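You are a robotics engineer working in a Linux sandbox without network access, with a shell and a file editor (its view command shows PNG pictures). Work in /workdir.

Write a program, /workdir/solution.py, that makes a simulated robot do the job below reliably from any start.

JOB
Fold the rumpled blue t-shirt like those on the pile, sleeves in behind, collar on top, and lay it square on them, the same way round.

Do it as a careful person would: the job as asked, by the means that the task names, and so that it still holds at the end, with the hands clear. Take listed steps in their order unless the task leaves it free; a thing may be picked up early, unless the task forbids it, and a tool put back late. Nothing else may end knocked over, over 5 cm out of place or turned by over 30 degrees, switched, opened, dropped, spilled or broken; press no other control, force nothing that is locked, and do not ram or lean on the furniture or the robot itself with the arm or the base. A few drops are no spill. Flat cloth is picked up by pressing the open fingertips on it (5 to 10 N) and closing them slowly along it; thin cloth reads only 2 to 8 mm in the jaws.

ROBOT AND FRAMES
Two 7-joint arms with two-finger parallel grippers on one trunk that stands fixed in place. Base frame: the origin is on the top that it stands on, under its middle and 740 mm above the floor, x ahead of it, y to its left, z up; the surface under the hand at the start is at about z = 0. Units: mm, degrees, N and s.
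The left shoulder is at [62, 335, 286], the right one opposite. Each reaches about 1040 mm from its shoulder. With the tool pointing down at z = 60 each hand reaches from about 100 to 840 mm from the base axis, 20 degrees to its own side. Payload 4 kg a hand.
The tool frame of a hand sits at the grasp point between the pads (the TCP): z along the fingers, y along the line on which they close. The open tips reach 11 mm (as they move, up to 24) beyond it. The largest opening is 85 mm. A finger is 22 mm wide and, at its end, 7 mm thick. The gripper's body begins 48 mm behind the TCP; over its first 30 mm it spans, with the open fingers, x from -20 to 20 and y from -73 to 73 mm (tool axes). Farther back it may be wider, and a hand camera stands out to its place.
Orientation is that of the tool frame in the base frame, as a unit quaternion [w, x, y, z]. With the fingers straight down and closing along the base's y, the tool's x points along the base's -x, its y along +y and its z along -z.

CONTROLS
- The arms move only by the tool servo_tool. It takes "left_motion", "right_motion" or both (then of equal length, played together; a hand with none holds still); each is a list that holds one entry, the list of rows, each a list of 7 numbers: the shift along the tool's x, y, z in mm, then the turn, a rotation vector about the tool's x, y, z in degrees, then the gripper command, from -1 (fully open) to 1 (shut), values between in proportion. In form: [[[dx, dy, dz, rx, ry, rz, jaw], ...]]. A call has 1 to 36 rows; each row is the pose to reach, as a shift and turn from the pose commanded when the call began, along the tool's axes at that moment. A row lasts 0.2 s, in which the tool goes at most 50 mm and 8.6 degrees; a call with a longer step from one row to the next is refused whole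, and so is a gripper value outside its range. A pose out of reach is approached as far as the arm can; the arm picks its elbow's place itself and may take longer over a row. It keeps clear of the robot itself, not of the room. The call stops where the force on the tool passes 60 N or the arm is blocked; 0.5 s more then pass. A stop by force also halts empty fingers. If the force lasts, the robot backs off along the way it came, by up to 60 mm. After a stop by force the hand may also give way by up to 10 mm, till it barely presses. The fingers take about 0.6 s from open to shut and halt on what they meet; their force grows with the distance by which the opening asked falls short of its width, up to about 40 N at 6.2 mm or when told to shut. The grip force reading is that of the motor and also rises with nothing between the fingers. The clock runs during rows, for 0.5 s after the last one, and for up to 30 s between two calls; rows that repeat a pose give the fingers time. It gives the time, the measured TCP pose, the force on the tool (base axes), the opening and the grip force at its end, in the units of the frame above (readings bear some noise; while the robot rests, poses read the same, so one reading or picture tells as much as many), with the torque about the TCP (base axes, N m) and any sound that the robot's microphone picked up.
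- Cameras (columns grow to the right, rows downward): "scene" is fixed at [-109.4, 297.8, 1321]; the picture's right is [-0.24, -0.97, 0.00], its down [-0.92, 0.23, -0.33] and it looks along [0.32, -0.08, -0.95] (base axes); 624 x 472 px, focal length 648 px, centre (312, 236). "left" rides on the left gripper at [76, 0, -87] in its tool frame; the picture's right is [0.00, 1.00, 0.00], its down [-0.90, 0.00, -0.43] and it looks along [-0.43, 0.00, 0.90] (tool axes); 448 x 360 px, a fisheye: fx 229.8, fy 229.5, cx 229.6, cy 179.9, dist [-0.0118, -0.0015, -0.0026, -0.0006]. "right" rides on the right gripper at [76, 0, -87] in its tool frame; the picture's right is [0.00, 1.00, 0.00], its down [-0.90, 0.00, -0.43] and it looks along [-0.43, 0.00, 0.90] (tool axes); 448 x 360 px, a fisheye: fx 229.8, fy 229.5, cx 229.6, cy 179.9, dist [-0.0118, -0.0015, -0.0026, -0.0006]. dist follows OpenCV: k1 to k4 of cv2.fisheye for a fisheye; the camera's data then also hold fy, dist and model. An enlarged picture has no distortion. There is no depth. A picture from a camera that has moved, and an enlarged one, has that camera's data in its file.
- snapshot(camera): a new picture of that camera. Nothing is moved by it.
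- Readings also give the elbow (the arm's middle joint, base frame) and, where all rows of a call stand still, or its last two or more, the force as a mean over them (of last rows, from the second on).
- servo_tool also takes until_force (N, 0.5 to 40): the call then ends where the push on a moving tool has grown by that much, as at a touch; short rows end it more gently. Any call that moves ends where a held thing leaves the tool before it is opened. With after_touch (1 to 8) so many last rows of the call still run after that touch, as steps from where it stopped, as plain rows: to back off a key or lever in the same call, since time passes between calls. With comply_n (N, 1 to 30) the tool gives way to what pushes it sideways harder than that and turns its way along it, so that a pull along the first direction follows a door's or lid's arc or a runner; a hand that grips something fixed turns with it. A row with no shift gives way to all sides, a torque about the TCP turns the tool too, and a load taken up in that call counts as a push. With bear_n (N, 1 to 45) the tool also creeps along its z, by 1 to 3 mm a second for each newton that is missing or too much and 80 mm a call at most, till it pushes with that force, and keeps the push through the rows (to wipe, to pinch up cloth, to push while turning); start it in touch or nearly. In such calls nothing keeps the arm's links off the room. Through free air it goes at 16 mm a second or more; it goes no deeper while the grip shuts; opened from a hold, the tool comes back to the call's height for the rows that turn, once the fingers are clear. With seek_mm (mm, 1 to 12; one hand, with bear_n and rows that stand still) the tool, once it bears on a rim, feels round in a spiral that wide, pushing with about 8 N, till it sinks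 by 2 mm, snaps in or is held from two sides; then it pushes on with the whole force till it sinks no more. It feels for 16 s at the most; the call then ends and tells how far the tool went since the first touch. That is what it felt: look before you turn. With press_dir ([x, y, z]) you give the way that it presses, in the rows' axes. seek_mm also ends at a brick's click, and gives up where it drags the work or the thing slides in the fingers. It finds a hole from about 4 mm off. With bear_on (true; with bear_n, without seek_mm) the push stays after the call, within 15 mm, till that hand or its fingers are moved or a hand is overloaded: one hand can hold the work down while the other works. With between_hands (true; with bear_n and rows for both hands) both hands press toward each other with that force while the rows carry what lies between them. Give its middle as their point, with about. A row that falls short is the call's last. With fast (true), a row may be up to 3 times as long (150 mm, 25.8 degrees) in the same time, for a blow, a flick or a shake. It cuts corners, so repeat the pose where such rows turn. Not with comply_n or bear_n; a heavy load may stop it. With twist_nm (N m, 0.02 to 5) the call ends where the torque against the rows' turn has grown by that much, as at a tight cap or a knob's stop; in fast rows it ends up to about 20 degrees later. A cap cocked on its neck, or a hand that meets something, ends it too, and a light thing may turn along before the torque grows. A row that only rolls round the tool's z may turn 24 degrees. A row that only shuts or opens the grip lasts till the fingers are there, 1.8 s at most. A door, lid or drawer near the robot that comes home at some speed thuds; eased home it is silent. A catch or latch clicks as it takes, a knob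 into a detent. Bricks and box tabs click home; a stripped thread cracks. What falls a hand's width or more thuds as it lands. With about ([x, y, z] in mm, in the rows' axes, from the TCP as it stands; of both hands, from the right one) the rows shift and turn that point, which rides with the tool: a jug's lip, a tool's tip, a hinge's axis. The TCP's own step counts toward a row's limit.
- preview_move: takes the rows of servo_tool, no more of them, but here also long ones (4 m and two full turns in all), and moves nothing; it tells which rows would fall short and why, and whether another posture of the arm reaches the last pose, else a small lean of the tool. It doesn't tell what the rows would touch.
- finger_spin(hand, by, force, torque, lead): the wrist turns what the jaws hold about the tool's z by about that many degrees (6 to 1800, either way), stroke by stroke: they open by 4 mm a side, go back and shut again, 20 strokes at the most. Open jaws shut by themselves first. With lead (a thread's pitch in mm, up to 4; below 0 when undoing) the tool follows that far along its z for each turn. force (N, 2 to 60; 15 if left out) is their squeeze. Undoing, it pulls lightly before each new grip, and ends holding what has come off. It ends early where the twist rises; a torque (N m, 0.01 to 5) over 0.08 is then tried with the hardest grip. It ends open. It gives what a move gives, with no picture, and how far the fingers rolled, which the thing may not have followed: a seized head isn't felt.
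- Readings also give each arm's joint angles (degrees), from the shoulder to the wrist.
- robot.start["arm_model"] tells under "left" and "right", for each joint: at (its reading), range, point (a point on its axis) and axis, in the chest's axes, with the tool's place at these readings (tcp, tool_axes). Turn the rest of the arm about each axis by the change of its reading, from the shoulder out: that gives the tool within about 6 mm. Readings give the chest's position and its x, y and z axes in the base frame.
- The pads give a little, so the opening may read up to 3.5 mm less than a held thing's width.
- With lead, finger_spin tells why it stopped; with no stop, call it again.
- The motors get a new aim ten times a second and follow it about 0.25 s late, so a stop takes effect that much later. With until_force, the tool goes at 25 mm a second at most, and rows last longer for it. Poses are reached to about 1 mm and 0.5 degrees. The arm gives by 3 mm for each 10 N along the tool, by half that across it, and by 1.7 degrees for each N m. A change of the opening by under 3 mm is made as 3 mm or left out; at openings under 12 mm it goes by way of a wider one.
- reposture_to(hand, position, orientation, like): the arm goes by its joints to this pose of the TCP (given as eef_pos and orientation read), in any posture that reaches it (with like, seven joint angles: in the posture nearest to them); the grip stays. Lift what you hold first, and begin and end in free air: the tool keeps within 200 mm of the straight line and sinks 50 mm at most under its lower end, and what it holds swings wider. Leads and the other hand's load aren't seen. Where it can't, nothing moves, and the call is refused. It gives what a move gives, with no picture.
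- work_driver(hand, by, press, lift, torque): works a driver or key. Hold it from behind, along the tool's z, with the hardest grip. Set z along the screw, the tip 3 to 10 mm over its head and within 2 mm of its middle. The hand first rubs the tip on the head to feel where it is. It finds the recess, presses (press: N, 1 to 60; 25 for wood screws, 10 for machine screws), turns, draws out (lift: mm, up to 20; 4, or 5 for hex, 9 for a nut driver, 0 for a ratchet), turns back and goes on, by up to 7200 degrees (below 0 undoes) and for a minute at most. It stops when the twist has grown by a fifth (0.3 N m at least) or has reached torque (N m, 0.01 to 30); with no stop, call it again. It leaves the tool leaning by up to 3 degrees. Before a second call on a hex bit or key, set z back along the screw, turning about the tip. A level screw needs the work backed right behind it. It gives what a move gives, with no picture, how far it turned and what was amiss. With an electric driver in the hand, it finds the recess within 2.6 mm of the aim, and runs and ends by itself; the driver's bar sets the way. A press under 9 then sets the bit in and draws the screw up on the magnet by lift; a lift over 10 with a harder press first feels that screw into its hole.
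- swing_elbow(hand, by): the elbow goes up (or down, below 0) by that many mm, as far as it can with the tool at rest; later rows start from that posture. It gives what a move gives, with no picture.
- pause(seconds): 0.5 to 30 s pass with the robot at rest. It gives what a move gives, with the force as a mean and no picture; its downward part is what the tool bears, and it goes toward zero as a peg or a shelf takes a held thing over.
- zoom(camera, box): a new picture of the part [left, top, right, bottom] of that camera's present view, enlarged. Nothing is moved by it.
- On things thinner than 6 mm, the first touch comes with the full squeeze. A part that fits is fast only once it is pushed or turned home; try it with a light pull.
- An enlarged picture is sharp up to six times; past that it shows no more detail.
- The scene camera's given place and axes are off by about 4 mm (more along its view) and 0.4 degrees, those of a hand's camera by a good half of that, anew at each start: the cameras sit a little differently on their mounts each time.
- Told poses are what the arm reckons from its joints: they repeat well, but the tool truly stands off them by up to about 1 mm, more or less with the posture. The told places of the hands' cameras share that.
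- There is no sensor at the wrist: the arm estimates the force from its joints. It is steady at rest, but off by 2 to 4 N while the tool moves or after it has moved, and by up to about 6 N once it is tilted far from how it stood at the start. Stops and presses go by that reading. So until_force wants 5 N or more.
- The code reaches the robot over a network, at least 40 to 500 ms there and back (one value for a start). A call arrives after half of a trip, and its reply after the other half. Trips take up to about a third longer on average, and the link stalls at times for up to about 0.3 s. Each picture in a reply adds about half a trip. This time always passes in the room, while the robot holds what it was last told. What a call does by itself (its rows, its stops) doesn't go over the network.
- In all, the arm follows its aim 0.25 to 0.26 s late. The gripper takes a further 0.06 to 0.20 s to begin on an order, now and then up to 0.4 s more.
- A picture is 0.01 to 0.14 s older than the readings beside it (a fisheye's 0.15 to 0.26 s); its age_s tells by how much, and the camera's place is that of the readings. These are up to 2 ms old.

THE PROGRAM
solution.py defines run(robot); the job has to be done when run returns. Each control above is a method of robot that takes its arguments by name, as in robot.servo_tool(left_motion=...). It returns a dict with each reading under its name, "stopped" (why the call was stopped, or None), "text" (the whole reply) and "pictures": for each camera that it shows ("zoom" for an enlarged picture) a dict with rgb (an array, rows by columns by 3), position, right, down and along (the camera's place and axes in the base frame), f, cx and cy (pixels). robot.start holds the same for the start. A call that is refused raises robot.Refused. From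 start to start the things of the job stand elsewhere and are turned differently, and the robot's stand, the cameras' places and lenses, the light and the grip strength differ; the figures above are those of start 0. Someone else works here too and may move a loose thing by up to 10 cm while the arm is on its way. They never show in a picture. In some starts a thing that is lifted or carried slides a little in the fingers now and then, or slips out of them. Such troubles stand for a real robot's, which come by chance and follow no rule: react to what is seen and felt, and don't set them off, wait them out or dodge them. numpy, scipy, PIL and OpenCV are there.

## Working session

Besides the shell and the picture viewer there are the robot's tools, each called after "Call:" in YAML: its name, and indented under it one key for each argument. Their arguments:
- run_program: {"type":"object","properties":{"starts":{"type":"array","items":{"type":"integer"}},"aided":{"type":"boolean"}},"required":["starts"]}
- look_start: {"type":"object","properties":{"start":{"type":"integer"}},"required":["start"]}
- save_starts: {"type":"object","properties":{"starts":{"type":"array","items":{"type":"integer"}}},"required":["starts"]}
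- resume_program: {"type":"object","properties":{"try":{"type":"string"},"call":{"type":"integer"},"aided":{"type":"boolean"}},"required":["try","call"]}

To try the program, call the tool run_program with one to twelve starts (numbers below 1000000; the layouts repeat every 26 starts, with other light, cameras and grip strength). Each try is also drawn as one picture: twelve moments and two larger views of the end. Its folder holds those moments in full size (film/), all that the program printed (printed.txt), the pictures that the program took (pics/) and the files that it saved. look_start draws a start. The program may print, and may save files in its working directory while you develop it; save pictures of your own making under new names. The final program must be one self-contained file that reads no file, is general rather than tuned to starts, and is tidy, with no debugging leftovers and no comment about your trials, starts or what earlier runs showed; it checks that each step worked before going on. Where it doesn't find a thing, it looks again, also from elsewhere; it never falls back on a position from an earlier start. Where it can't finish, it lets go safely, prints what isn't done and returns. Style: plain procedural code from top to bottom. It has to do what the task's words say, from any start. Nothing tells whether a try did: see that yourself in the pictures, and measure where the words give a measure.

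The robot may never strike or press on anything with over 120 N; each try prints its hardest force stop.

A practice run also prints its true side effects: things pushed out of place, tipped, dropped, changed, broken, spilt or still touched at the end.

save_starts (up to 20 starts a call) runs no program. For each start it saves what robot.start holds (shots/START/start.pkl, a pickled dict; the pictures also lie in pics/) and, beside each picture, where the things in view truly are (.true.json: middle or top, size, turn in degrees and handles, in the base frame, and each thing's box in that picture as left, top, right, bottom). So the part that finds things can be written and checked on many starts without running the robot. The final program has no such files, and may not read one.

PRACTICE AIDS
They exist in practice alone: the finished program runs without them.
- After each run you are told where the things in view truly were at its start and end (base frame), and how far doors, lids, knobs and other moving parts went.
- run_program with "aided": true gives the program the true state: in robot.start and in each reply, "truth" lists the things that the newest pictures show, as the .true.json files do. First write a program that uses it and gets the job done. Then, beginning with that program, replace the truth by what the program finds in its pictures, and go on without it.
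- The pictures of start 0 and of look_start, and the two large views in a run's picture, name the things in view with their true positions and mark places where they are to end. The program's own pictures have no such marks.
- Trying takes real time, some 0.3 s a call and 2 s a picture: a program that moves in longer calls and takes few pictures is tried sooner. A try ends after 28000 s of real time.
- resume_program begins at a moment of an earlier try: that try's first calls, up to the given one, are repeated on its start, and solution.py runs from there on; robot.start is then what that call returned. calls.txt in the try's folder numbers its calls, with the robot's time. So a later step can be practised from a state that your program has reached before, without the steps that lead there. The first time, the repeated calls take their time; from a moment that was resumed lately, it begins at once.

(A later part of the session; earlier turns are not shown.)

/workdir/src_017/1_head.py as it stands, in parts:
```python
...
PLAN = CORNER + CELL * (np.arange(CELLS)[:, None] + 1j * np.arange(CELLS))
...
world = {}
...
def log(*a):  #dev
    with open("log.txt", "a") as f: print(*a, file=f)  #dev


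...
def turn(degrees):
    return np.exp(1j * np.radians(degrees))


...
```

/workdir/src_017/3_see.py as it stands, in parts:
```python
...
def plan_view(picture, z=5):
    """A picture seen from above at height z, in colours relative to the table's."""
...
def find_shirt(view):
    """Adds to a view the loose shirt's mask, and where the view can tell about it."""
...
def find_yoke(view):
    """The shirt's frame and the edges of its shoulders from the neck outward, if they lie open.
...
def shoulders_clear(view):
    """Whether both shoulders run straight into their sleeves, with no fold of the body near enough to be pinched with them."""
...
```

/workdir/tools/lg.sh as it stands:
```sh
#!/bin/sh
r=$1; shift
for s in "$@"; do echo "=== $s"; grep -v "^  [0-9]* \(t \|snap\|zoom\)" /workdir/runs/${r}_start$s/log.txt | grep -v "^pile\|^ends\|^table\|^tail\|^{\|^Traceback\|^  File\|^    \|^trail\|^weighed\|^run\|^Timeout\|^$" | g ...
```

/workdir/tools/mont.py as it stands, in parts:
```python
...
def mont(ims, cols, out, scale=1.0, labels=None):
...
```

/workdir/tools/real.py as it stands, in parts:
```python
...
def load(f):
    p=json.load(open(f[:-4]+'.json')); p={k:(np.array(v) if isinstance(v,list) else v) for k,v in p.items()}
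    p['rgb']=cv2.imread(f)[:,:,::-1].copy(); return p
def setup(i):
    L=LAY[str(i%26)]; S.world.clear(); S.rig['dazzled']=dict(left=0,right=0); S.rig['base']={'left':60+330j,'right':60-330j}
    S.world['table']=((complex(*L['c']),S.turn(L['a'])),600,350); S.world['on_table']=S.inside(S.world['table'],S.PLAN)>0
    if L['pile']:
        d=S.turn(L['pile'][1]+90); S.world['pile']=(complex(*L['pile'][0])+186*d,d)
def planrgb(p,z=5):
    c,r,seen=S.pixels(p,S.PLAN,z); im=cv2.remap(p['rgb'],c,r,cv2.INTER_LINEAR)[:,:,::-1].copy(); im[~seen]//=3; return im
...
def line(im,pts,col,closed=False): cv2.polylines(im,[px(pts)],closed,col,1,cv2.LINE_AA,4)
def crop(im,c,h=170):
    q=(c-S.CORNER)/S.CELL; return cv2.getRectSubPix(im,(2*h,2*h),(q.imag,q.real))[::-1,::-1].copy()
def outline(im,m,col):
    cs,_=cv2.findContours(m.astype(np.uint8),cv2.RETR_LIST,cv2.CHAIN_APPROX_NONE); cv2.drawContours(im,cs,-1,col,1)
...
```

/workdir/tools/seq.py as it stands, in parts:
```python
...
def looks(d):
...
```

```bash
cd /workdir; tools/lg.sh 017 27 26 80 47 88; tools/lg.sh 017 29 35 | head -120; cat tools/pack.py tools/seq.py
```

```text
=== 27
heap right [173,-97]
tip [139,-102] hang 421
tip [357,-88] hang 739
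spread left [266,-282]@-150.5 -1 cost 42
taut 808 from 626, grips 2
   steered 6 ['[-6,-2]', '[0,0]']
yoke [398,17]@71.4 miss 2.5 next 9.0 filled 1.00 dip 14 chord 143 [[-39,-134],[-31,139]] 0
   clear [1.3 1.4] 1.0
shoulders cost 0 -1.0
lay flat [398,17]@71.4 down [[574,-144],[159,4]] [[-92,219],[-92,-219]] to [178,-302]@-134.5 cost 94 run 430 left -1.0
taut 494 from 437, grips 439
yoke [190,55]@113.0 miss 12.7 next 14.8 filled 1.00 dip 18 chord 116 [[11,-131],[4,133]] [-249,-10]
print [165,-311]@-133.5 140 0.81
expected flat [178,-302]@-134.5 None ('[15,-3]', 1)
waist [246,194] cost 0
length fold [165,-311]@-133.5 [[571,-207],[285,64]] [[0,223],[0,-171]] to [236,46]@133.0 cost 109
taut 426 from 391, grips 394
yoke [207,60]@133.9 miss 1.7 next 9.4 filled 1.00 dip 14 chord 148 [[-28,-142],[-31,141]] [-189,5]
print [201,55]@135.0 140 0.91
expected doubled [236,46]@133.0 ('[31,12]', 1) ('[30,20]', 2)
lengths 371 skew -1.1 [246,233]
side fold [204,58]@133.9 1 left cost 0 [[174,-127],[338,-297]] to [591,-285]@61.3 [[406,-312],[293,-519]]
taut 244 from 237, grips 236
print [595,-296]@63.0 140 0.91
   past 1 wall 0 [-30,-25,-17,-21,-25,-29,-29,-28,-28,-28,-24,-20,-12,-23,-29,-31,-37,-42]
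   past 1j wall 0 [-60,-60,-28,-5,-4,-4,-4,0,0,-3,-2,-2,-4,-4,-4,-5,-6,-6,-5,-5,-5,-4,-4]
   past -1 wall 0 [9,15,12,13,13,13,14,12,13,15,12,12,13,13,13,14,11,12]
   past (-0-1j) wall 0 [5,6,7,9,9,10,10,10,11,12,11,12,12,12,13,13,11,11,8,9,9,1,-60]
final ('[-1,-9]', np.float64(1.7)) past 15 sticks 4
=== 26
heap right [239,131]
tip [302,182] hang 483
tip [299,-49] hang 758
spread left [166,200]@170.0 -1 cost 0
taut 794 from 648, grips 2
yoke [487,384]@39.4 miss 2.6 next 9.0 filled 1.00 dip 15 chord 148 [[-33,-140],[-25,144]] 0
   clear [1.3 1. ] 1.0
shoulders cost 0 -1.0
lay flat [487,384]@39.4 down [[565,155],[278,505]] [[-92,220],[-92,-220]] to [22,264]@173.0 cost 31 run 480 left -1.0
taut 500 from 452, grips 440
   steered 6 ['[1,1]', '[-21,-15]']
yoke [80,93]@174.7 miss 11.8 next 12.7 filled 1.00 dip 7 chord 160 [[-1,-155],[-36,144]] [-102,-181]
print [7,285]@173.5 140 0.87
expected flat [22,264]@173.0 None ('[18,-19]', 0)
waist [242,201] cost 0
length fold [7,285]@173.5 [[334,28],[379,422]] [[0,219],[0,-178]] to [298,242]@133.5 cost 144
taut 432 from 397, grips 397
yoke [278,245]@132.9 miss 1.3 next 8.8 filled 1.00 dip 17 chord 146 [[-32,-140],[-29,141]] [-187,-7]
print [278,248]@134.0 140 0.92
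expected doubled [298,242]@133.5 ('[16,12]', -1) ('[18,11]', 1)
lengths 363 skew -0.4 [246,230]
side fold [278,247]@133.3 1 left cost 58 [[236,74],[403,-104]] to [-110,-354]@-50.2 [[-57,-184],[-213,3]]
taut 251 from 243, grips 244
print [-109,-346]@-49.0 140 0.85
   past 1 wall 0 [-26,-23,-17,-11,1,-6,-10,-13,-13,-14,-13,-12,-6,0,-7,-14,-18,-22]
   past 1j wall 0 [-58,-13,-5,-3,-2,1,4,3,5,5,5,5,7,6,6,5,5,8,8,10,9,9,6]
   past -1 wall 0 [3,2,-3,-9,-9,-10,-10,-11,-9,-8,-6,-9,-7,-9,-11,-12,-15,-19]
   past (-0-1j) wall 3 [-60,-4,8,14,14,8,-2,-1,1,3,4,6,7,9,9,11,11,10,10,13,15,13,-24]
final ('[-3,6]', np.float64(1.2)) past 13 sticks 12
=== 80
heap right [327,-381]
tip [328,-165] hang 463
tip [357,-273] hang 774
spread left [164,-306]@160.0 -1 cost 43
taut 782 from 661, grips 2
yoke [521,-227]@12.8 miss 2.9 next 9.2 filled 1.00 dip 14 chord 133 [[-32,-133],[-31,133]] 0
   clear [2.1 1.3] 1.0
shoulders cost 0 -1.0
lay flat [521,-227]@12.8 down [[492,-460],[394,-29]] [[-92,220],[-92,-220]] to [16,-364]@177.5 cost -8 run 560 left -1.0
taut 478 from 439, grips 440
yoke [94,-340]@175.5 miss 13.2 next 13.4 filled 1.00 dip 6 chord 159 [[-7,-153],[-6,154]] [-131,43]
print [30,-386]@177.0 140 0.90
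expected flat [16,-364]@177.5 None ('[-15,22]', 0)
waist [229,228] cost 0
length fold [30,-386]@177.0 [[372,-610],[394,-200]] [[0,206],[0,-205]] to [334,-12]@110.0 cost 32
taut 446 from 411, grips 411
PILE MOVED
yoke [203,-367]@-145.8 miss 11.2 next 12.1 filled 0.93 dip 18 chord 127 [[20,-135],[-72,85]] [-265,-52]
print [322,-1]@112.0 140 0.92
expected doubled [334,-12]@110.0 None ('[15,8]', 2)
lengths 370 skew -2.3 [229,246]
side fold [322,-1]@110.9 -1 left cost 0 [[500,-51],[585,-273]] to [203,121]@-165.7 [[273,293],[503,351]]
taut 243 from 231, grips 237
print [212,102]@-164.5 140 0.91
   past 1 wall 0 [-18,-17,-15,-12,-8,-1,2,-4,-8,-9,-11,-12,-11,-9,-6,1,-13,-20]
   past 1j wall 0 [-39,3,9,11,10,11,12,11,12,13,12,13,14,15,14,15,14,15,16,15,14,15,14]
   past -1 wall 0 [16,15,11,7,5,1,0,0,0,-1,0,-1,0,1,2,5,7,9]
   past (-0-1j) wall 0 [-4,-5,-5,-5,-4,-5,-4,-3,-4,-3,-1,-3,-2,-3,-2,-3,-4,-3,-2,-3,-4,-6,-7]
final ('[2,21]', np.float64(1.2)) past 17 sticks 12
=== 47
heap right [247,-151]
tip [201,-36] hang 449
tip [390,-148] hang 745
spread left [130,-238]@-170.0 -1 cost 4
taut 774 from 635, grips 2
yoke [408,38]@46.3 miss 2.0 next 8.2 filled 1.00 dip 16 chord 143 [[-35,-136],[-30,139]] 0
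   clear [1.5 1.2] 1.0
shoulders cost 0 -1.0
lay flat [408,38]@46.3 down [[510,-178],[189,136]] [[-92,220],[-92,-215]] to [12,-290]@-175.0 cost 5 run 480 left -1.0
taut 492 from 453, grips 435
PILE MOVED
yoke [84,-94]@174.6 miss 12.8 next 13.3 filled 0.98 dip 6 chord 88 [[-39,-108],[-14,117]] [-137,182]
print [16,-314]@-173.0 140 0.87
expected flat [12,-290]@-175.0 None ('[-1,24]', 2)
waist [238,211] cost 0
length fold [16,-314]@-173.0 [[393,-484],[344,-84]] [[0,215],[0,-188]] to [278,2]@126.0 cost 139
taut 438 from 403, grips 403
yoke [254,13]@126.2 miss 2.1 next 8.4 filled 1.00 dip 11 chord 142 [[-28,-140],[-33,136]] [-192,-3]
print [253,8]@127.5 140 0.92
expected doubled [278,2]@126.0 ('[23,13]', 0) ('[20,17]', 1)
lengths 371 skew -1.1 [245,246]
side fold [253,11]@126.3 1 left cost 8 [[200,-169],[340,-359]] to [-333,45]@-141.1 [[-151,0],[32,148]]
taut 245 from 237, grips 236
   steered 5 ['[-13,-13]', '[2,19]']
   OFF left [160,199,1] 72.2 ['left hand out of reach, approached as far as the arm can: row 24 (row 24: joint 1, 6 at its end (1 is at the shoulder); short by 13.0 mm an
   OFF right [54,78,2] 2.2 ['left hand out of reach, approached as far as the arm can: row 24 (row 24: joint 1, 6 at its end (1 is at the shoulder); short by 13.0 mm and 
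print [-334,43]@-140.5 140 0.89
   past 1 wall 0 [-21,-12,-7,-1,2,0,-3,-6,-8,-7,-3,-1,1,2,-9,-13,-17,-21]
   past 1j wall 0 [-60,-12,6,6,8,7,10,9,10,12,10,10,12,11,10,8,6,6,7,7,9,11,11]
   past -1 wall 0 [4,3,3,-1,-2,-3,-4,-4,-2,-3,0,-1,-1,1,7,6,4,-2]
   past (-0-1j) wall 12 [-16,-2,-5,-5,-3,0,4,5,7,12,13,14,16,16,15,18,17,16,19,18,15,12,-3]
final ('[8,1]', np.float64(0.6)) past 12 sticks 5
=== 88
heap right [348,-362]
tip [328,-185] hang 446
tip [428,-256] hang 785
spread left [234,-400]@-160.5 -1 cost 42
taut 786 from 671, grips 2
PILE MOVED
yoke [455,-87]@59.0 miss 2.4 next 8.9 filled 1.00 dip 14 chord 141 [[-36,-135],[-29,138]] [-650,-232]
   clear [1.7 1.8] 1.0
shoulders cost 0 -1.0
lay flat [455,-87]@59.0 down [[602,-274],[222,-39]] [[-92,220],[-92,-220]] to [12,-360]@174.5 cost -8 run 560 left -1.0
taut 487 from 446, grips 439
yoke [120,-191]@166.0 miss 12.1 next 12.7 filled 1.00 dip -3 chord 147 [[-64,-113],[-21,145]] [-135,162]
print [21,-364]@174.5 140 0.91
expected flat [12,-360]@174.5 None ('[-10,3]', 0)
waist [236,216] cost 0
length fold [21,-364]@174.5 [[353,-610],[392,-206]] [[0,213],[0,-193]] to [316,-16]@116.0 cost 20
taut 441 from 405, grips 406
PILE MOVED
yoke [302,-13]@113.4 miss 7.3 next 8.7 filled 1.00 dip 9 chord 125 [[-20,-134],[-34,127]] [-186,-14]
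print [301,-11]@117.0 140 0.92
expected doubled [316,-16]@116.0 ('[9,11]', -3) ('[11,11]', 1)
lengths 363 skew 0.2 [229,246]
side fold [302,-12]@115.3 1 left cost 0 [[208,-163],[312,-384]] to [196,149]@-173.3 [[310,13],[552,41]]
taut 254 from 244, grips 244
print [190,164]@-173.5 140 0.91
   past 1 wall 0 [-33,-11,-6,3,2,-1,-4,-5,-6,-4,-5,-3,1,0,-10,-14,-19,-23]
   past 1j wall 0 [-60,-17,-2,-3,-6,-7,-5,-4,-2,-3,-1,-2,0,-1,-1,0,0,1,2,2,4,3,5]
   past -1 wall 0 [1,-2,-3,-4,-5,-5,-4,-4,-3,-1,1,3,7,11,8,7,1,-19]
   past (-0-1j) wall 0 [-28,-11,-12,-13,-13,-17,-15,-16,-14,-12,-10,-9,-9,-8,-8,-7,-7,-8,-6,-7,-8,-9,-12]
final ('[7,-15]', np.float64(-0.2)) past 11 sticks 10
=== 29
PILE MOVED
heap right [177,118]
tip [284,240] hang 482
tip [253,-11] hang 742
spread left [130,202]@172.5 -1 cost 15
taut 709 from 632, grips 2
yoke [154,-114]@-70.3 miss 7.7 next 9.2 filled 0.85 dip 8 chord 148 [[-66,-73],[-32,140]] 0
   clear [19.2  1.5] 1.0
   sleeve 1 9.0 hem 7.4
   sleeve -1 9.1 hem 7.4
   option left False 1 [85,-122] False 512
   option right False 1 [450,130] False 625
   option left [419,181] -1 [422,185] True 314
   option right [419,181] -1 [422,185] True 412
   option left [-238,-54] 1 [85,-122] False 998
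   option right [-238,-54] 1 [85,-122] False 1113
corner left [422,185] sleeve left True
tip [191,39] hang 719
spread left [130,202]@172.5 -1 cost 15
taut 783 from 609, grips 2
yoke [378,-9]@-47.9 miss 3.0 next 9.5 filled 1.00 dip 13 chord 134 [[-32,-134],[-31,134]] 0
   clear [1.4 1.3] 1.0
shoulders cost 0 -1.0
lay flat [378,-9]@-47.9 down [[156,-88],[488,199]] [[-92,219],[-92,-219]] to [6,274]@176.5 cost 36 run 480 left -1.0
taut 498 from 443, grips 439
yoke [108,461]@174.9 miss 12.9 next 13.0 filled 1.00 dip -2 chord 134 [[-47,-125],[-6,141]] [-114,187]
print [14,275]@176.5 140 0.90
expected flat [6,274]@176.5 None ('[-8,-1]', 0)
waist [209,232] cost 0
length fold [14,275]@176.5 [[356,68],[380,462]] [[0,186],[0,-209]] to [194,236]@166.5 cost 201
taut 429 from 394, grips 395
yoke [177,264]@164.6 miss 1.8 next 9.6 filled 1.00 dip 13 chord 144 [[-28,-140],[-30,138]] [-195,-1]
print [179,258]@165.5 140 0.91
expected doubled [194,236]@166.5 ('[23,-23]', -2) ('[20,-18]', -1)
lengths 372 skew 1.3 [238,246]
side fold [178,261]@165.7 1 left cost 64 [[253,88],[480,30]] to [-95,-305]@-53.7 [[-43,-124],[-182,66]]
taut 243 from 234, grips 235
   steered 8 ['[-29,0]', '[9,9]']
print [-116,-308]@-57.0 140 0.86
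   past 1 wall 0 [-29,-21,-13,-11,-16,-20,-22,-23,-21,-20,-18,-10,-13,-19,-20,-24,-26,-35]
   past 1j wall 0 [-60,-45,-18,-14,-12,-7,-5,-4,-5,-3,-2,0,2,0,2,4,4,5,6,7,6,4,0]
   past -1 wall 0 [2,-2,-7,-11,-16,-14,-12,-11,-9,-5,-2,6,10,18,19,7,-5,-21]
   past (-0-1j) wall 6 [-30,-7,-5,-4,-4,-6,-4,-6,-5,-8,-7,-5,-3,-2,-1,-1,0,-1,1,2,1,0,-21]
final ('[-3,-19]', np.float64(-3.3)) past 22 sticks 21
off pile right [-215,-310]
   OFF right [-18,1,-502] 54.5 ["right hand out of reach, approached as far as the arm can: row 5 (row 5: the arm would meet the robot's body; short by 11.0 mm and 0.0 de
TROUBLE the right arm fell short
   OFF right [-16,1,-415] 42.1 ["right hand out of reach, approached as far as the arm can: row 1 (row 1: the arm would meet the robot's body; short by 45.0 mm and 0.0 de
   OFF left [5,27,-27] 4.6 ["right hand out of reach, approached as far as the arm can: row 1 (row 1: the arm would meet the robot's body; short by 19.0 mm and 0.0 degree
   OFF right [-31,-25,-40] 0.0 ["right hand out of reach, approached as far as the arm can: row 1 (row 1: the arm would meet the robot's body; short by 19.0 mm and 0.0 de
   OFF right [-16,1,-415] 42.0 ["right hand out of reach, approached as far as the arm can: row 1 (row 1: the arm would meet the robot's body; short by 45.0 mm and 0.0 de
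   OFF left [7,26,-26] 4.4 ["right hand out of reach, approached as far as the arm can: row 1 (row 1: the arm would meet the robot's body; short by 19.0 mm and 0.0 degree
   OFF right [-31,-25,-40] 0.0 ["right hand out of reach, approached as far as the arm can: row 1 (row 1: the arm would meet the robot's body; short by 19.0 mm and 0.0 de
   OFF right [-16,1,-415] 42.0 ["right hand out of reach, approached as far as the arm can: row 1 (row 1: the arm would meet the robot's body; short by 45.0 mm and 0.0 de
   OFF left [5,27,-26] 5.3 ["right hand out of reach, approached as far as the arm can: row 1 (row 1: the arm would meet the robot's body; short by 19.0 mm and 0.0 degree
   OFF right [-31,-25,-40] 0.0 ["right hand out of reach, approached as far as the arm can: row 1 (row 1: the arm would meet the robot's body; short by 19.0 mm and 0.0 de
   OFF right [-16,1,-415] 42.0 ["right hand out of reach, approached as far as the arm can: row 1 (row 1: the arm would meet the robot's body; short by 45.0 mm and 0.0 de
   OFF left [-43,-50,186] 25.2 ["right hand out of reach, approached as far as the arm can: row 1 (row 1: the arm would meet the robot's body; short by 23.0 mm and 4.0 de
   OFF right [-19,60,-111] 24.0 ["right hand out of reach, approached as far as the arm can: row 1 (row 1: the arm would meet the robot's body; short by 23.0 mm and 4.0 d
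   OFF right [0,0,-111] 0.0 ["right hand out of reach, approached as far as the arm can: row 1 (row 1: the arm would meet the robot's body; short by 56.0 mm and 0.0 degre
TROUBLE the right arm fell short
   OFF right [0,0,-55] 0.0 ["right hand out of reach, approached as far as the arm can: row 1 (row 1: the arm would meet the robot's body; short by 18.0 mm and 0.0 degree
   OFF left [26,15,27] 0.2 ["right hand out of reach, approached as far as the arm can: row 1 (row 1: the arm would meet the robot's body; short by 64.0 mm and 12.0 degre
   OFF right [-19,60,-111] 24.0 ["right hand out of reach, approached as far as the arm can: row 1 (row 1: the arm would meet the robot's body; short by 64.0 mm and 12.0 
   OFF right [0,0,-111] 0.0 ["right hand out of reach, approached as far as the arm can: row 1 (row 1: the arm would meet the robot's body; short by 56.0 mm and 0.0 degre
TROUBLE the right arm fell short
   OFF right [0,0,-55] 0.0 ["right hand out of reach, approached as far as the arm can: row 1 (row 1: the arm would meet the robot's body; short by 18.0 mm and 0.0 degree
   OFF left [26,15,28] 0.2 ["right hand out of reach, approached as far as the arm can: row 1 (row 1: the arm would meet the robot's body; short by 64.0 mm and 12.0 degre
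   OFF right [-19,60,-111] 24.0 ["right hand out of reach, approached as far as the arm can: row 1 (row 1: the arm would meet the robot's body; short by 64.0 mm and 12.0 
   OFF right [0,0,-111] 0.0 ["right hand out of reach, approached as far as the arm can: row 1 (row 1: the arm would meet the robot's body; short by 56.0 mm and 0.0 degre
TROUBLE the right arm fell short
   OFF right [0,0,-55] 0.0 ["right hand out of reach, approached as far as the arm can: row 1 (row 1: the arm would meet the robot's body; short by 18.0 mm and 0.0 degree
   OFF left [26,15,27] 0.1 ["right hand out of reach, approached as far as the arm can: row 1 (row 1: the arm would meet the robot's body; short by 64.0 mm and 12.0 degre
   OFF right [-19,60,-112] 24.0 ["right hand out of reach, approached as far as the arm can: row 1 (row 1: the arm would meet the robot's body; short by 64.0 mm and 12.0 
   OFF right [0,0,-111] 0.0 ["right hand out of reach, approached as far as the arm can: row 1 (row 1: the arm would meet the robot's body; short by 56.0 mm and 0.0 degre
TROUBLE the right arm fell short
   OFF right [0,0,-55] 0.0 ["right hand out of reach, approached as far as the arm can: row 1 (row 1: the arm would meet the robot's body; short by 18.0 mm and 0.0 degree
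   OFF left [26,15,28] 0.4 ["right hand out of reach, approached as far as the arm can: row 1 (row 1: the arm would meet the robot's body; short by 64.0 mm and 12.0 degre
   OFF right [-19,60,-112] 24.0 ["right hand out of reach, approached as far as the arm can: row 1 (row 1: the arm would meet the robot's body; short by 64.0 mm and 12.0 
   OFF right [0,0,-112] 0.0 ["right hand out of reach, approached as far as the arm can: row 1 (row 1: the arm would meet the robot's body; short by 56.0 mm and 0.0 degre
TROUBLE the right arm fell short
   OFF right [0,0,-55] 0.0 ["right hand out of reach, approached as far as the arm can: row 1 (row 1: the arm would meet the robot's body; short by 18.0 mm and 0.0 degree
   OFF left [26,15,28] 0.2 ["right hand out of reach, approached as far as the arm can: row 1 (row 1: the arm would meet the robot's body; short by 64.0 mm and 12.0 degre
   OFF right [-19,60,-112] 24.0 ["right hand out of reach, approached as far as the arm can: row 1 (row 1: the arm would meet the robot's body; short by 64.0 mm and 12.0 
   OFF right [0,0,-112] 0.0 ["right hand out of reach, approached as far as the arm can: row 1 (row 1: the arm would meet the robot's body; short by 56.0 mm and 0.0 degre
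TROUBLE the right arm fell short
   OFF right [0,0,-55] 0.0 ["right hand out of reach, approached as far as the arm can: row 1 (row 1: the arm would meet the robot's body; short by 18.0 mm and 0.0 degree
   OFF left [26,15,28] 0.3 ["right hand out of reach, approached as far as the arm can: row 1 (row 1: the arm would meet the robot's body; short by 64.0 mm and 12.0 degre
   OFF right [-19,60,-112] 24.0 ["right hand out of reach, approached as far as the arm can: row 1 (row 1: the arm would meet the robot's body; short by 64.0 mm and 12.0 
   OFF right [0,0,-112] 0.0 ["right hand out of reach, approached as far as the arm can: row 1 (row 1: the arm would meet the robot's body; short by 56.0 mm and 0.0 degre
TROUBLE the right arm fell short
   OFF right [0,0,-55] 0.0 ["right hand out of reach, approached as far as the arm can: row 1 (row 1: the arm would meet the robot's body; short by 18.0 mm and 0.0 degree
   OFF left [26,15,28] 0.1 ["right hand out of reach, approached as far as the arm can: row 1 (row 1: the arm would meet the robot's body; short by 65.0 mm and 12.0 degre
   OFF right [-19,60,-111] 24.0 ["right hand out of reach, approached as far as the arm can: row 1 (row 1: the arm would meet the robot's body; short by 65.0 mm and 12.0 
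   OFF right [0,0,-111] 0.0 ["right hand out of reach, approached as far as the arm can: row 1 (row 1: the arm would meet the robot's body; short by 55.0 mm and 0.0 degre
TROUBLE the right arm fell short
   OFF right [0,0,-55] 0.0 ["right hand out of reach, approached as far as the arm can: row 1 (row 1: the arm would meet the robot's body; short by 18.0 mm and 0.0 degree
   OFF left [26,15,28] 0.2 ["right hand out of reach, approached as far as the arm can: row 1 (row 1: the arm would meet the robot's body; short by 64.0 mm and 12.0 degre
   OFF right [-19,60,-111] 24.0 ["right hand out of reach, approached as far as the arm can: row 1 (row 1: the arm would meet the robot's body; short by 64.0 mm and 12.0 
   OFF right [0,0,-111] 0.0 ["right hand out of reach, approached as far as the arm can: row 1 (row 1: the arm would meet the robot's body; short by 56.0 mm and 0.0 degre
TROUBLE the right arm fell short
   OFF right [0,0,-55] 0.0 ["right hand out of reach, approached as far as the arm can: row 1 (row 1: the arm would meet the robot's body; short by 18.0 mm and 0.0 degree
   OFF left [26,15,28] 0.2 ["right hand out of reach, approached as far as the arm can: row 1 (row 1: the arm would meet the robot's body; short by 64.0 mm and 12.0 degre
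   OFF right [-20,60,-111] 24.0 ["right hand out of reach, approached as far as the arm can: row 1 (row 1: the arm would meet the robot's body; short by 64.0 mm and 12.0 
   OFF right [0,0,-111] 0.0 ["right hand out of reach, approached as far as the arm can: row 1 (row 1: the arm would meet the robot's body; short by 56.0 mm and 0.0 degre
TROUBLE the right arm fell short
   OFF right [0,0,-55] 0.0 ["right hand out of reach, approached as far as the arm can: row 1 (row 1: the arm would meet the robot's body; short by 18.0 mm and 0.0 degree
   OFF left [26,15,28] 0.1 ["right hand out of reach, approached as far as the arm can: row 1 (row 1: the arm would meet the robot's body; short by 64.0 mm and 12.0 degre
   OFF right [-20,60,-111] 23.9 ["right hand out of reach, approached as far as the arm can: row 1 (row 1: the arm would meet the robot's body; short by 64.0 mm and 12.0 
   OFF right [0,0,-111] 0.0 ["right hand out of reach, approached as far as the arm can: row 1 (row 1: the arm would meet the robot's body; short by 56.0 mm and 0.0 degre
TROUBLE the right arm fell short
   OFF right [0,0,-55] 0.0 ["right hand out of reach, approached as far as the arm can: row 1 (row 1: the arm would meet the robot's body; short by 18.0 mm and 0.0 degree
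   OFF left [26,15,28] 0.1 ["right hand out of reach, approached as far as the arm can: row 1 (row 1: the arm would meet the robot's body; short by 64.0 mm and 12.0 degre
   OFF right [-20,60,-111] 23.9 ["right hand out of reach, approached as far as the arm can: row 1 (row 1: the arm would meet the robot's body; short by 64.0 mm and 12.0 
   OFF right [0,0,-111] 0.0 ["right hand out of reach, approached as far as the arm can: row 1 (row 1: the arm would meet the robot's body; short by 56.0 mm and 0.0 degre
TROUBLE the right arm fell short
   OFF right [0,0,-55] 0.0 ["right hand out of reach, approached as far as the arm can: row 1 (row 1: the arm would meet the robot's body; short by 18.0 mm and 0.0 degree
   OFF left [26,15,28] 0.1 ["right hand out of reach, approached as far as the arm can: row 1 (row 1: the arm would meet the robot's body; short by 64.0 mm and 12.0 degre
   OFF right [-20,60,-111] 23.9 ["right hand out of reach, approached as far as the arm can: row 1 (row 1: the arm would meet the robot's body; short by 64.0 mm and 12.0 
# pack.py RUN starts... : enlarged views of the packet
import sys; sys.path[:0]=['/workdir/tools']
from fin import *
ims=[];lab=[]
for i in sys.argv[2:]:
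    d=f'/workdir/runs/{sys.argv[1]}_start{i}'
    for f in sorted(glob.glob(d+'/pics/*zoom*.png'))[-3:]:
        im=cv2.imread(f); s=min(620/im.shape[1],480/im.shape[0]); im=cv2.resize(im,None,fx=s,fy=s,interpolation=cv2.INTER_CUBIC); o=np.zeros((480,620,3),np.uint8); o[:im.shape[0],:im.shape[1]]=np.clip(im*1.3,0,255)[:480,:620]
        ims.append(o); lab.append(str(i))
mont(ims,3,'/workdir/view/a.png',1 if len(ims)<=12 else 0.8,lab)
# seq.py RUN starts... : plan views of every look at the shirt, one row a start
import sys; sys.path[:0]=['/workdir/tools']
from looks import *
def looks(d):
    L=open(d+'/log.txt').read().split('\n'); fs={c:sorted(glob.glob(d+f'/pics/*_{c}.png'))[1:] for c in('left','right','scene')}; k={c:0 for c in fs}; out=[]; last=None
    for j,l in enumerate(L):
        m=re.match(r'\s+(\d+) snap (\w+)',l)
        if not m: continue
        c=m.group(2); f=fs[c][k[c]] if k[c]<len(fs[c]) else None; k[c]+=1
        if c!='scene': last=(f,int(m.group(1)))
        elif last and last[1]==int(m.group(1))-1:
            what=next((x for x in L[j+1:] if re.match('heap|corner|lay flat|length fold|side fold|final|Trace',x)),'end')
            out.append((last[0],what.split()[0],last[1]))
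    return out
if __name__=='__main__':
    rows=[]
    for i in sys.argv[2:]:
        rows.append([(draw(f,int(i),200,55 if w=='final' else 5,S.pile_box()[0][0] if 0 else (complex(*LAY[str(int(i)%26)]['pile'][0]) if w=='final' else None)),f'{i}.{n} {w}') for f,w,n in looks(f'/workdir/runs/{sys.argv[1]}_start{i}')[1:] if f])
    n=max(map(len,rows)); z=np.zeros((400,400,3),np.uint8)
    flat=[x for r in rows for x in r+[(z,'')]*(n-len(r))]
    mont([x[0] for x in flat],n,'/workdir/view/a.png',min(1,1900/400/n),[x[1] for x in flat])
```

```bash
cd /workdir; cat tools/spr.py tools/looks.py; python3 tools/seq.py 017 32 46 39 31 49
```

```text
# spr.py RUN starts... : every spread, in the frame of the held line, from the picture that shows most
import sys; sys.path[:0]=['/workdir/tools']
from fin import *
def spreads(run,i):
    d=f'/workdir/runs/{run}_start{i}'; L=open(d+'/log.txt').read().split('\n'); fs={c:sorted(glob.glob(d+f'/pics/*_{c}.png'))[1:] for c in('left','right','scene')}; k={c:0 for c in fs}
    out=[]; cur=None; hangs=[]
    for l in L:
        m=re.match(r'tip \S+ hang (\d+)',l)
        if m: hangs.append(m[1])
        m=re.match(r'spread (\w+) \[(-?\d+),(-?\d+)\]@(-?[\d.]+) (-?1)',l)
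        if m: cur=dict(i=i,hand=m[1],frame=(complex(int(m[2]),int(m[3])),S.turn(float(m[4]))),side=int(m[5]),pics=[],hangs=hangs,taut=0,what='end'); hangs=[]; out.append(cur)
        m=re.match(r'taut (\d+)',l)
        if m and cur: cur['taut']=int(m[1])
        m=re.match(r'\s+(\d+) snap (\w+)',l)
        if m:
            c=m[2]; f=fs[c][k[c]] if k[c]<len(fs[c]) else None; k[c]+=1
            if cur and c!='scene' and f: cur['pics'].append(f); cur['n']=m[1]
            if cur and c=='scene' and not cur['pics']: cur['hang']=f
        if cur and re.match('corner|lay flat|heap|TROUBLE|sleeve|length fold',l): cur['what']=l.split()[0]; cur=None
    return [s for s in out if s['pics']]
if __name__=='__main__':
    ims=[];lab=[]
    for i in sys.argv[2:]:
        for s in spreads(sys.argv[1],i):
            f=(s['frame'][0],-s['frame'][1]); P=S.place(f,(480-np.arange(560))[:,None]+1j*(480-np.arange(960)))
            im=np.zeros((560,960,3),np.uint8)
            for fn in s['pics']:
                p=load(fn); c,r,seen=S.pixels(p,P,6); a=cv2.remap(np.ascontiguousarray(p['rgb'][...,::-1]),c,r,cv2.INTER_CUBIC); im[seen]=np.clip(a[seen]*1.25,0,255)
            for sg in(1,-1): cv2.circle(im,(480+sg*s['taut']//2,480),8,(0,0,255),2)
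            ims.append(im); lab.append(f"{i}.{s['n']} {s['hand'][0]} {'/'.join(s['hangs'])} t{s['taut']} {s['what']}")
    mont(ims,5,'/workdir/view/a.png',0.4,lab)
# plan views of the pictures on which a yoke search was made: looks.py RUN which starts...
import sys; sys.path[:0]=['/workdir/tools']
from real import *
import re
def snaps(d):
    # (file, following log lines) for each hand picture
    L=open(d+'/log.txt').read().split('\n'); fs={c:sorted(glob.glob(d+f'/pics/*_{c}.png'))[1:] for c in('left','right','scene')}; k={c:0 for c in fs}; out=[]
    for j,l in enumerate(L):
        m=re.match(r'\s+\d+ snap (\w+)',l)
        if m:
            c=m.group(1); nxt=[x for x in L[j+1:j+3] if not x.startswith(' ')]
            if k[c]<len(fs[c]): out.append((fs[c][k[c]],c,nxt[0] if nxt else ''))
            k[c]+=1
    return out
def draw(f,i,half=200,z=5,c=None):
    setup(i); p=load(f); v=S.find_shirt(S.plan_view(p)); im=planrgb(p,z)
    for b in (0,60+330j,60-330j): line(im,b+45*S.turn(np.arange(0,360,20)),(255,255,0),True)
    return crop(im,c if c is not None else S.PLAN[v['shirt']].mean() if v['shirt'].any() else 300-200j,half)
if __name__=='__main__':
    ims=[];lab=[]
    for i in sys.argv[3:]:
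        ys=[s for s in snaps(f'/workdir/runs/{sys.argv[1]}_start{i}') if s[2].startswith('yoke') and s[1]!='scene']
        for k in map(int,sys.argv[2].split(',')):
            if k<len(ys): ims.append(draw(ys[k][0],int(i))); lab.append(f'{i}.{k}')
    mont(ims,4 if len(ims)<=12 else 6,'/workdir/view/a.png',1.0 if len(ims)<=12 else 0.75,lab)
```

View /workdir/view/a.png

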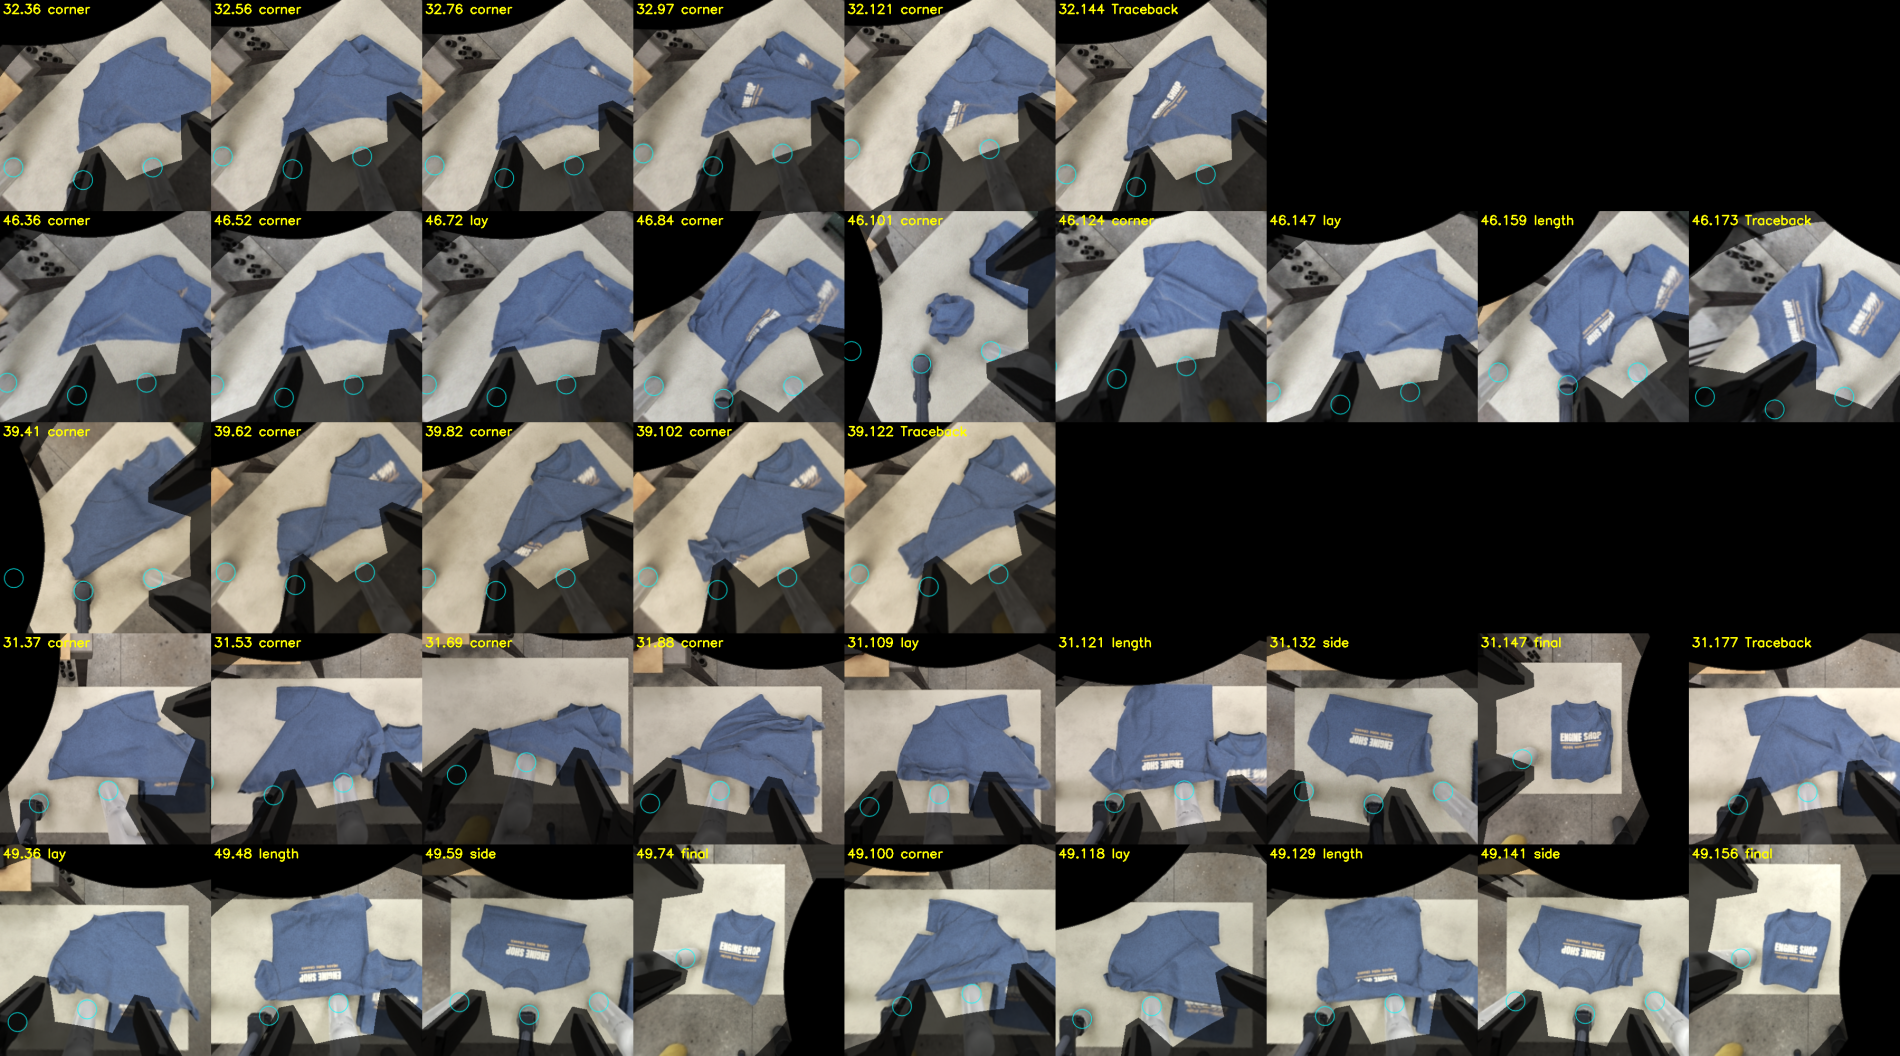

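```bash
cd /workdir; cat > tools/dbg.py <<'E'
# dbg.py RUN start.n ... : masks and yoke on given looks
import sys; sys.path[:0]=['/workdir/tools']
from seq import *
def pile_of(d):
    L=open(d+'/log.txt').read(); m=re.findall(r'pile \[(-?\d+),(-?\d+)\]@(-?[\d.]+) miss (\S+)',L); m=[x for x in m if float(x[3])<6][0]
    w=S.turn(float(m[2])); return complex(int(m[0]),int(m[1]))+182*w,w
def view_at(run,key):
    i,n=map(int,key.split('.')); d=f'/workdir/runs/{run}_start{i}'
    f=[x[0] for x in looks(d) if x[2]==n][0]; setup(i); S.world['pile']=pile_of(d); p=load(f); return p,S.find_shirt(S.plan_view(p))
if __name__=='__main__':
    ims=[];lab=[]
    for key in sys.argv[2:]:
        p,v=view_at(sys.argv[1],key); im=planrgb(p); im=np.clip(im*1.2,0,255).astype(np.uint8); OUT.clear()
        outline(im,v['shirt'],(0,255,0)); S.HEAP_AREA=20000
        v['yoke'],v['edges']=S.find_yoke(v)
        if v['yoke']:
            for e in v['edges']: line(im,e,(0,255,255))
            S.shoulders_clear(v)
        print(key,int(v['shirt'].sum()*6.25),OUT)
        ims.append(cv2.resize(crop(im,S.PLAN[v['shirt']].mean(),160),None,fx=1.45,fy=1.45,interpolation=cv2.INTER_CUBIC)); lab.append(key)
    mont(ims,4,'/workdir/view/a.png',1,lab)
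E
python3 tools/dbg.py 017 32.36 32.56 32.76 32.144 46.36 46.52 46.124 31.37 31.53 31.177 39.41 49.100
```

```text
32.36 72812 ['yoke [487,-45]@57.6 miss 3.0 next 9.5 filled 1.00 dip 15 chord 142 [[-35,-137],[-29,139]] 0', '   clear [0.9 1.8] 1.0']
32.56 61037 ['yoke [308,14]@68.8 miss 2.9 next 10.1 filled 0.96 dip 17 chord 141 [[-29,-138],[-23,140]] 0', '   clear [ 1.3 60.9] 1.0']
32.76 74568 ['yoke [430,-12]@60.8 miss 5.1 next 8.8 filled 1.00 dip 8 chord 133 [[-31,-134],[-34,132]] 0', '   clear [1.5 1.9] 1.0']
32.144 88056 ['yoke [491,-29]@59.6 miss 2.2 next 10.6 filled 1.00 dip 18 chord 141 [[-31,-136],[-22,142]] [-143,63]', '   clear [3.  0.9] 1.0']
46.36 81856 ['yoke [537,-98]@41.3 miss 3.4 next 8.5 filled 1.00 dip 12 chord 139 [[-33,-135],[-32,136]] 0', '   clear [49.7  2.5] 1.0']
46.52 72737 ['yoke [545,-112]@46.5 miss 3.3 next 10.1 filled 1.00 dip 14 chord 136 [[-34,-133],[-30,135]] 0', '   clear [40.1  2. ] 1.0']
46.124 66650 ['yoke [564,-133]@93.2 miss 13.8 next 14.0 filled 0.82 dip -0 chord 99 [[-71,-66],[-37,99]] 0']
31.37 138812 ['yoke [390,-166]@45.3 miss 2.3 next 5.7 filled 1.00 dip 15 chord 140 [[-32,-137],[-33,135]] 0', '   clear [0.9 3.5] 0.9230769230769231']
31.53 201162 ['yoke [441,-412]@-36.5 miss 5.1 next 9.2 filled 1.00 dip 13 chord 139 [[-35,-106],[-35,134]] 0', '   clear [41.   2.3] 1.0']
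31.177 161900 ['yoke [481,-437]@-25.8 miss 2.7 next 9.4 filled 1.00 dip 13 chord 147 [[-31,-141],[-35,138]] 0', '   clear [58.9  1.9] 1.0']
39.41 111318 ['yoke [229,72]@75.7 miss 5.6 next 9.7 filled 0.98 dip 27 chord 157 [[-18,-149],[-48,126]] 0', '   clear [ 1.9 36.3] 0.5']
49.100 160956 ['yoke [437,-126]@82.8 miss 10.5 next 11.3 filled 0.82 dip 1 chord 129 [[-71,-76],[-25,101]] 0']
```

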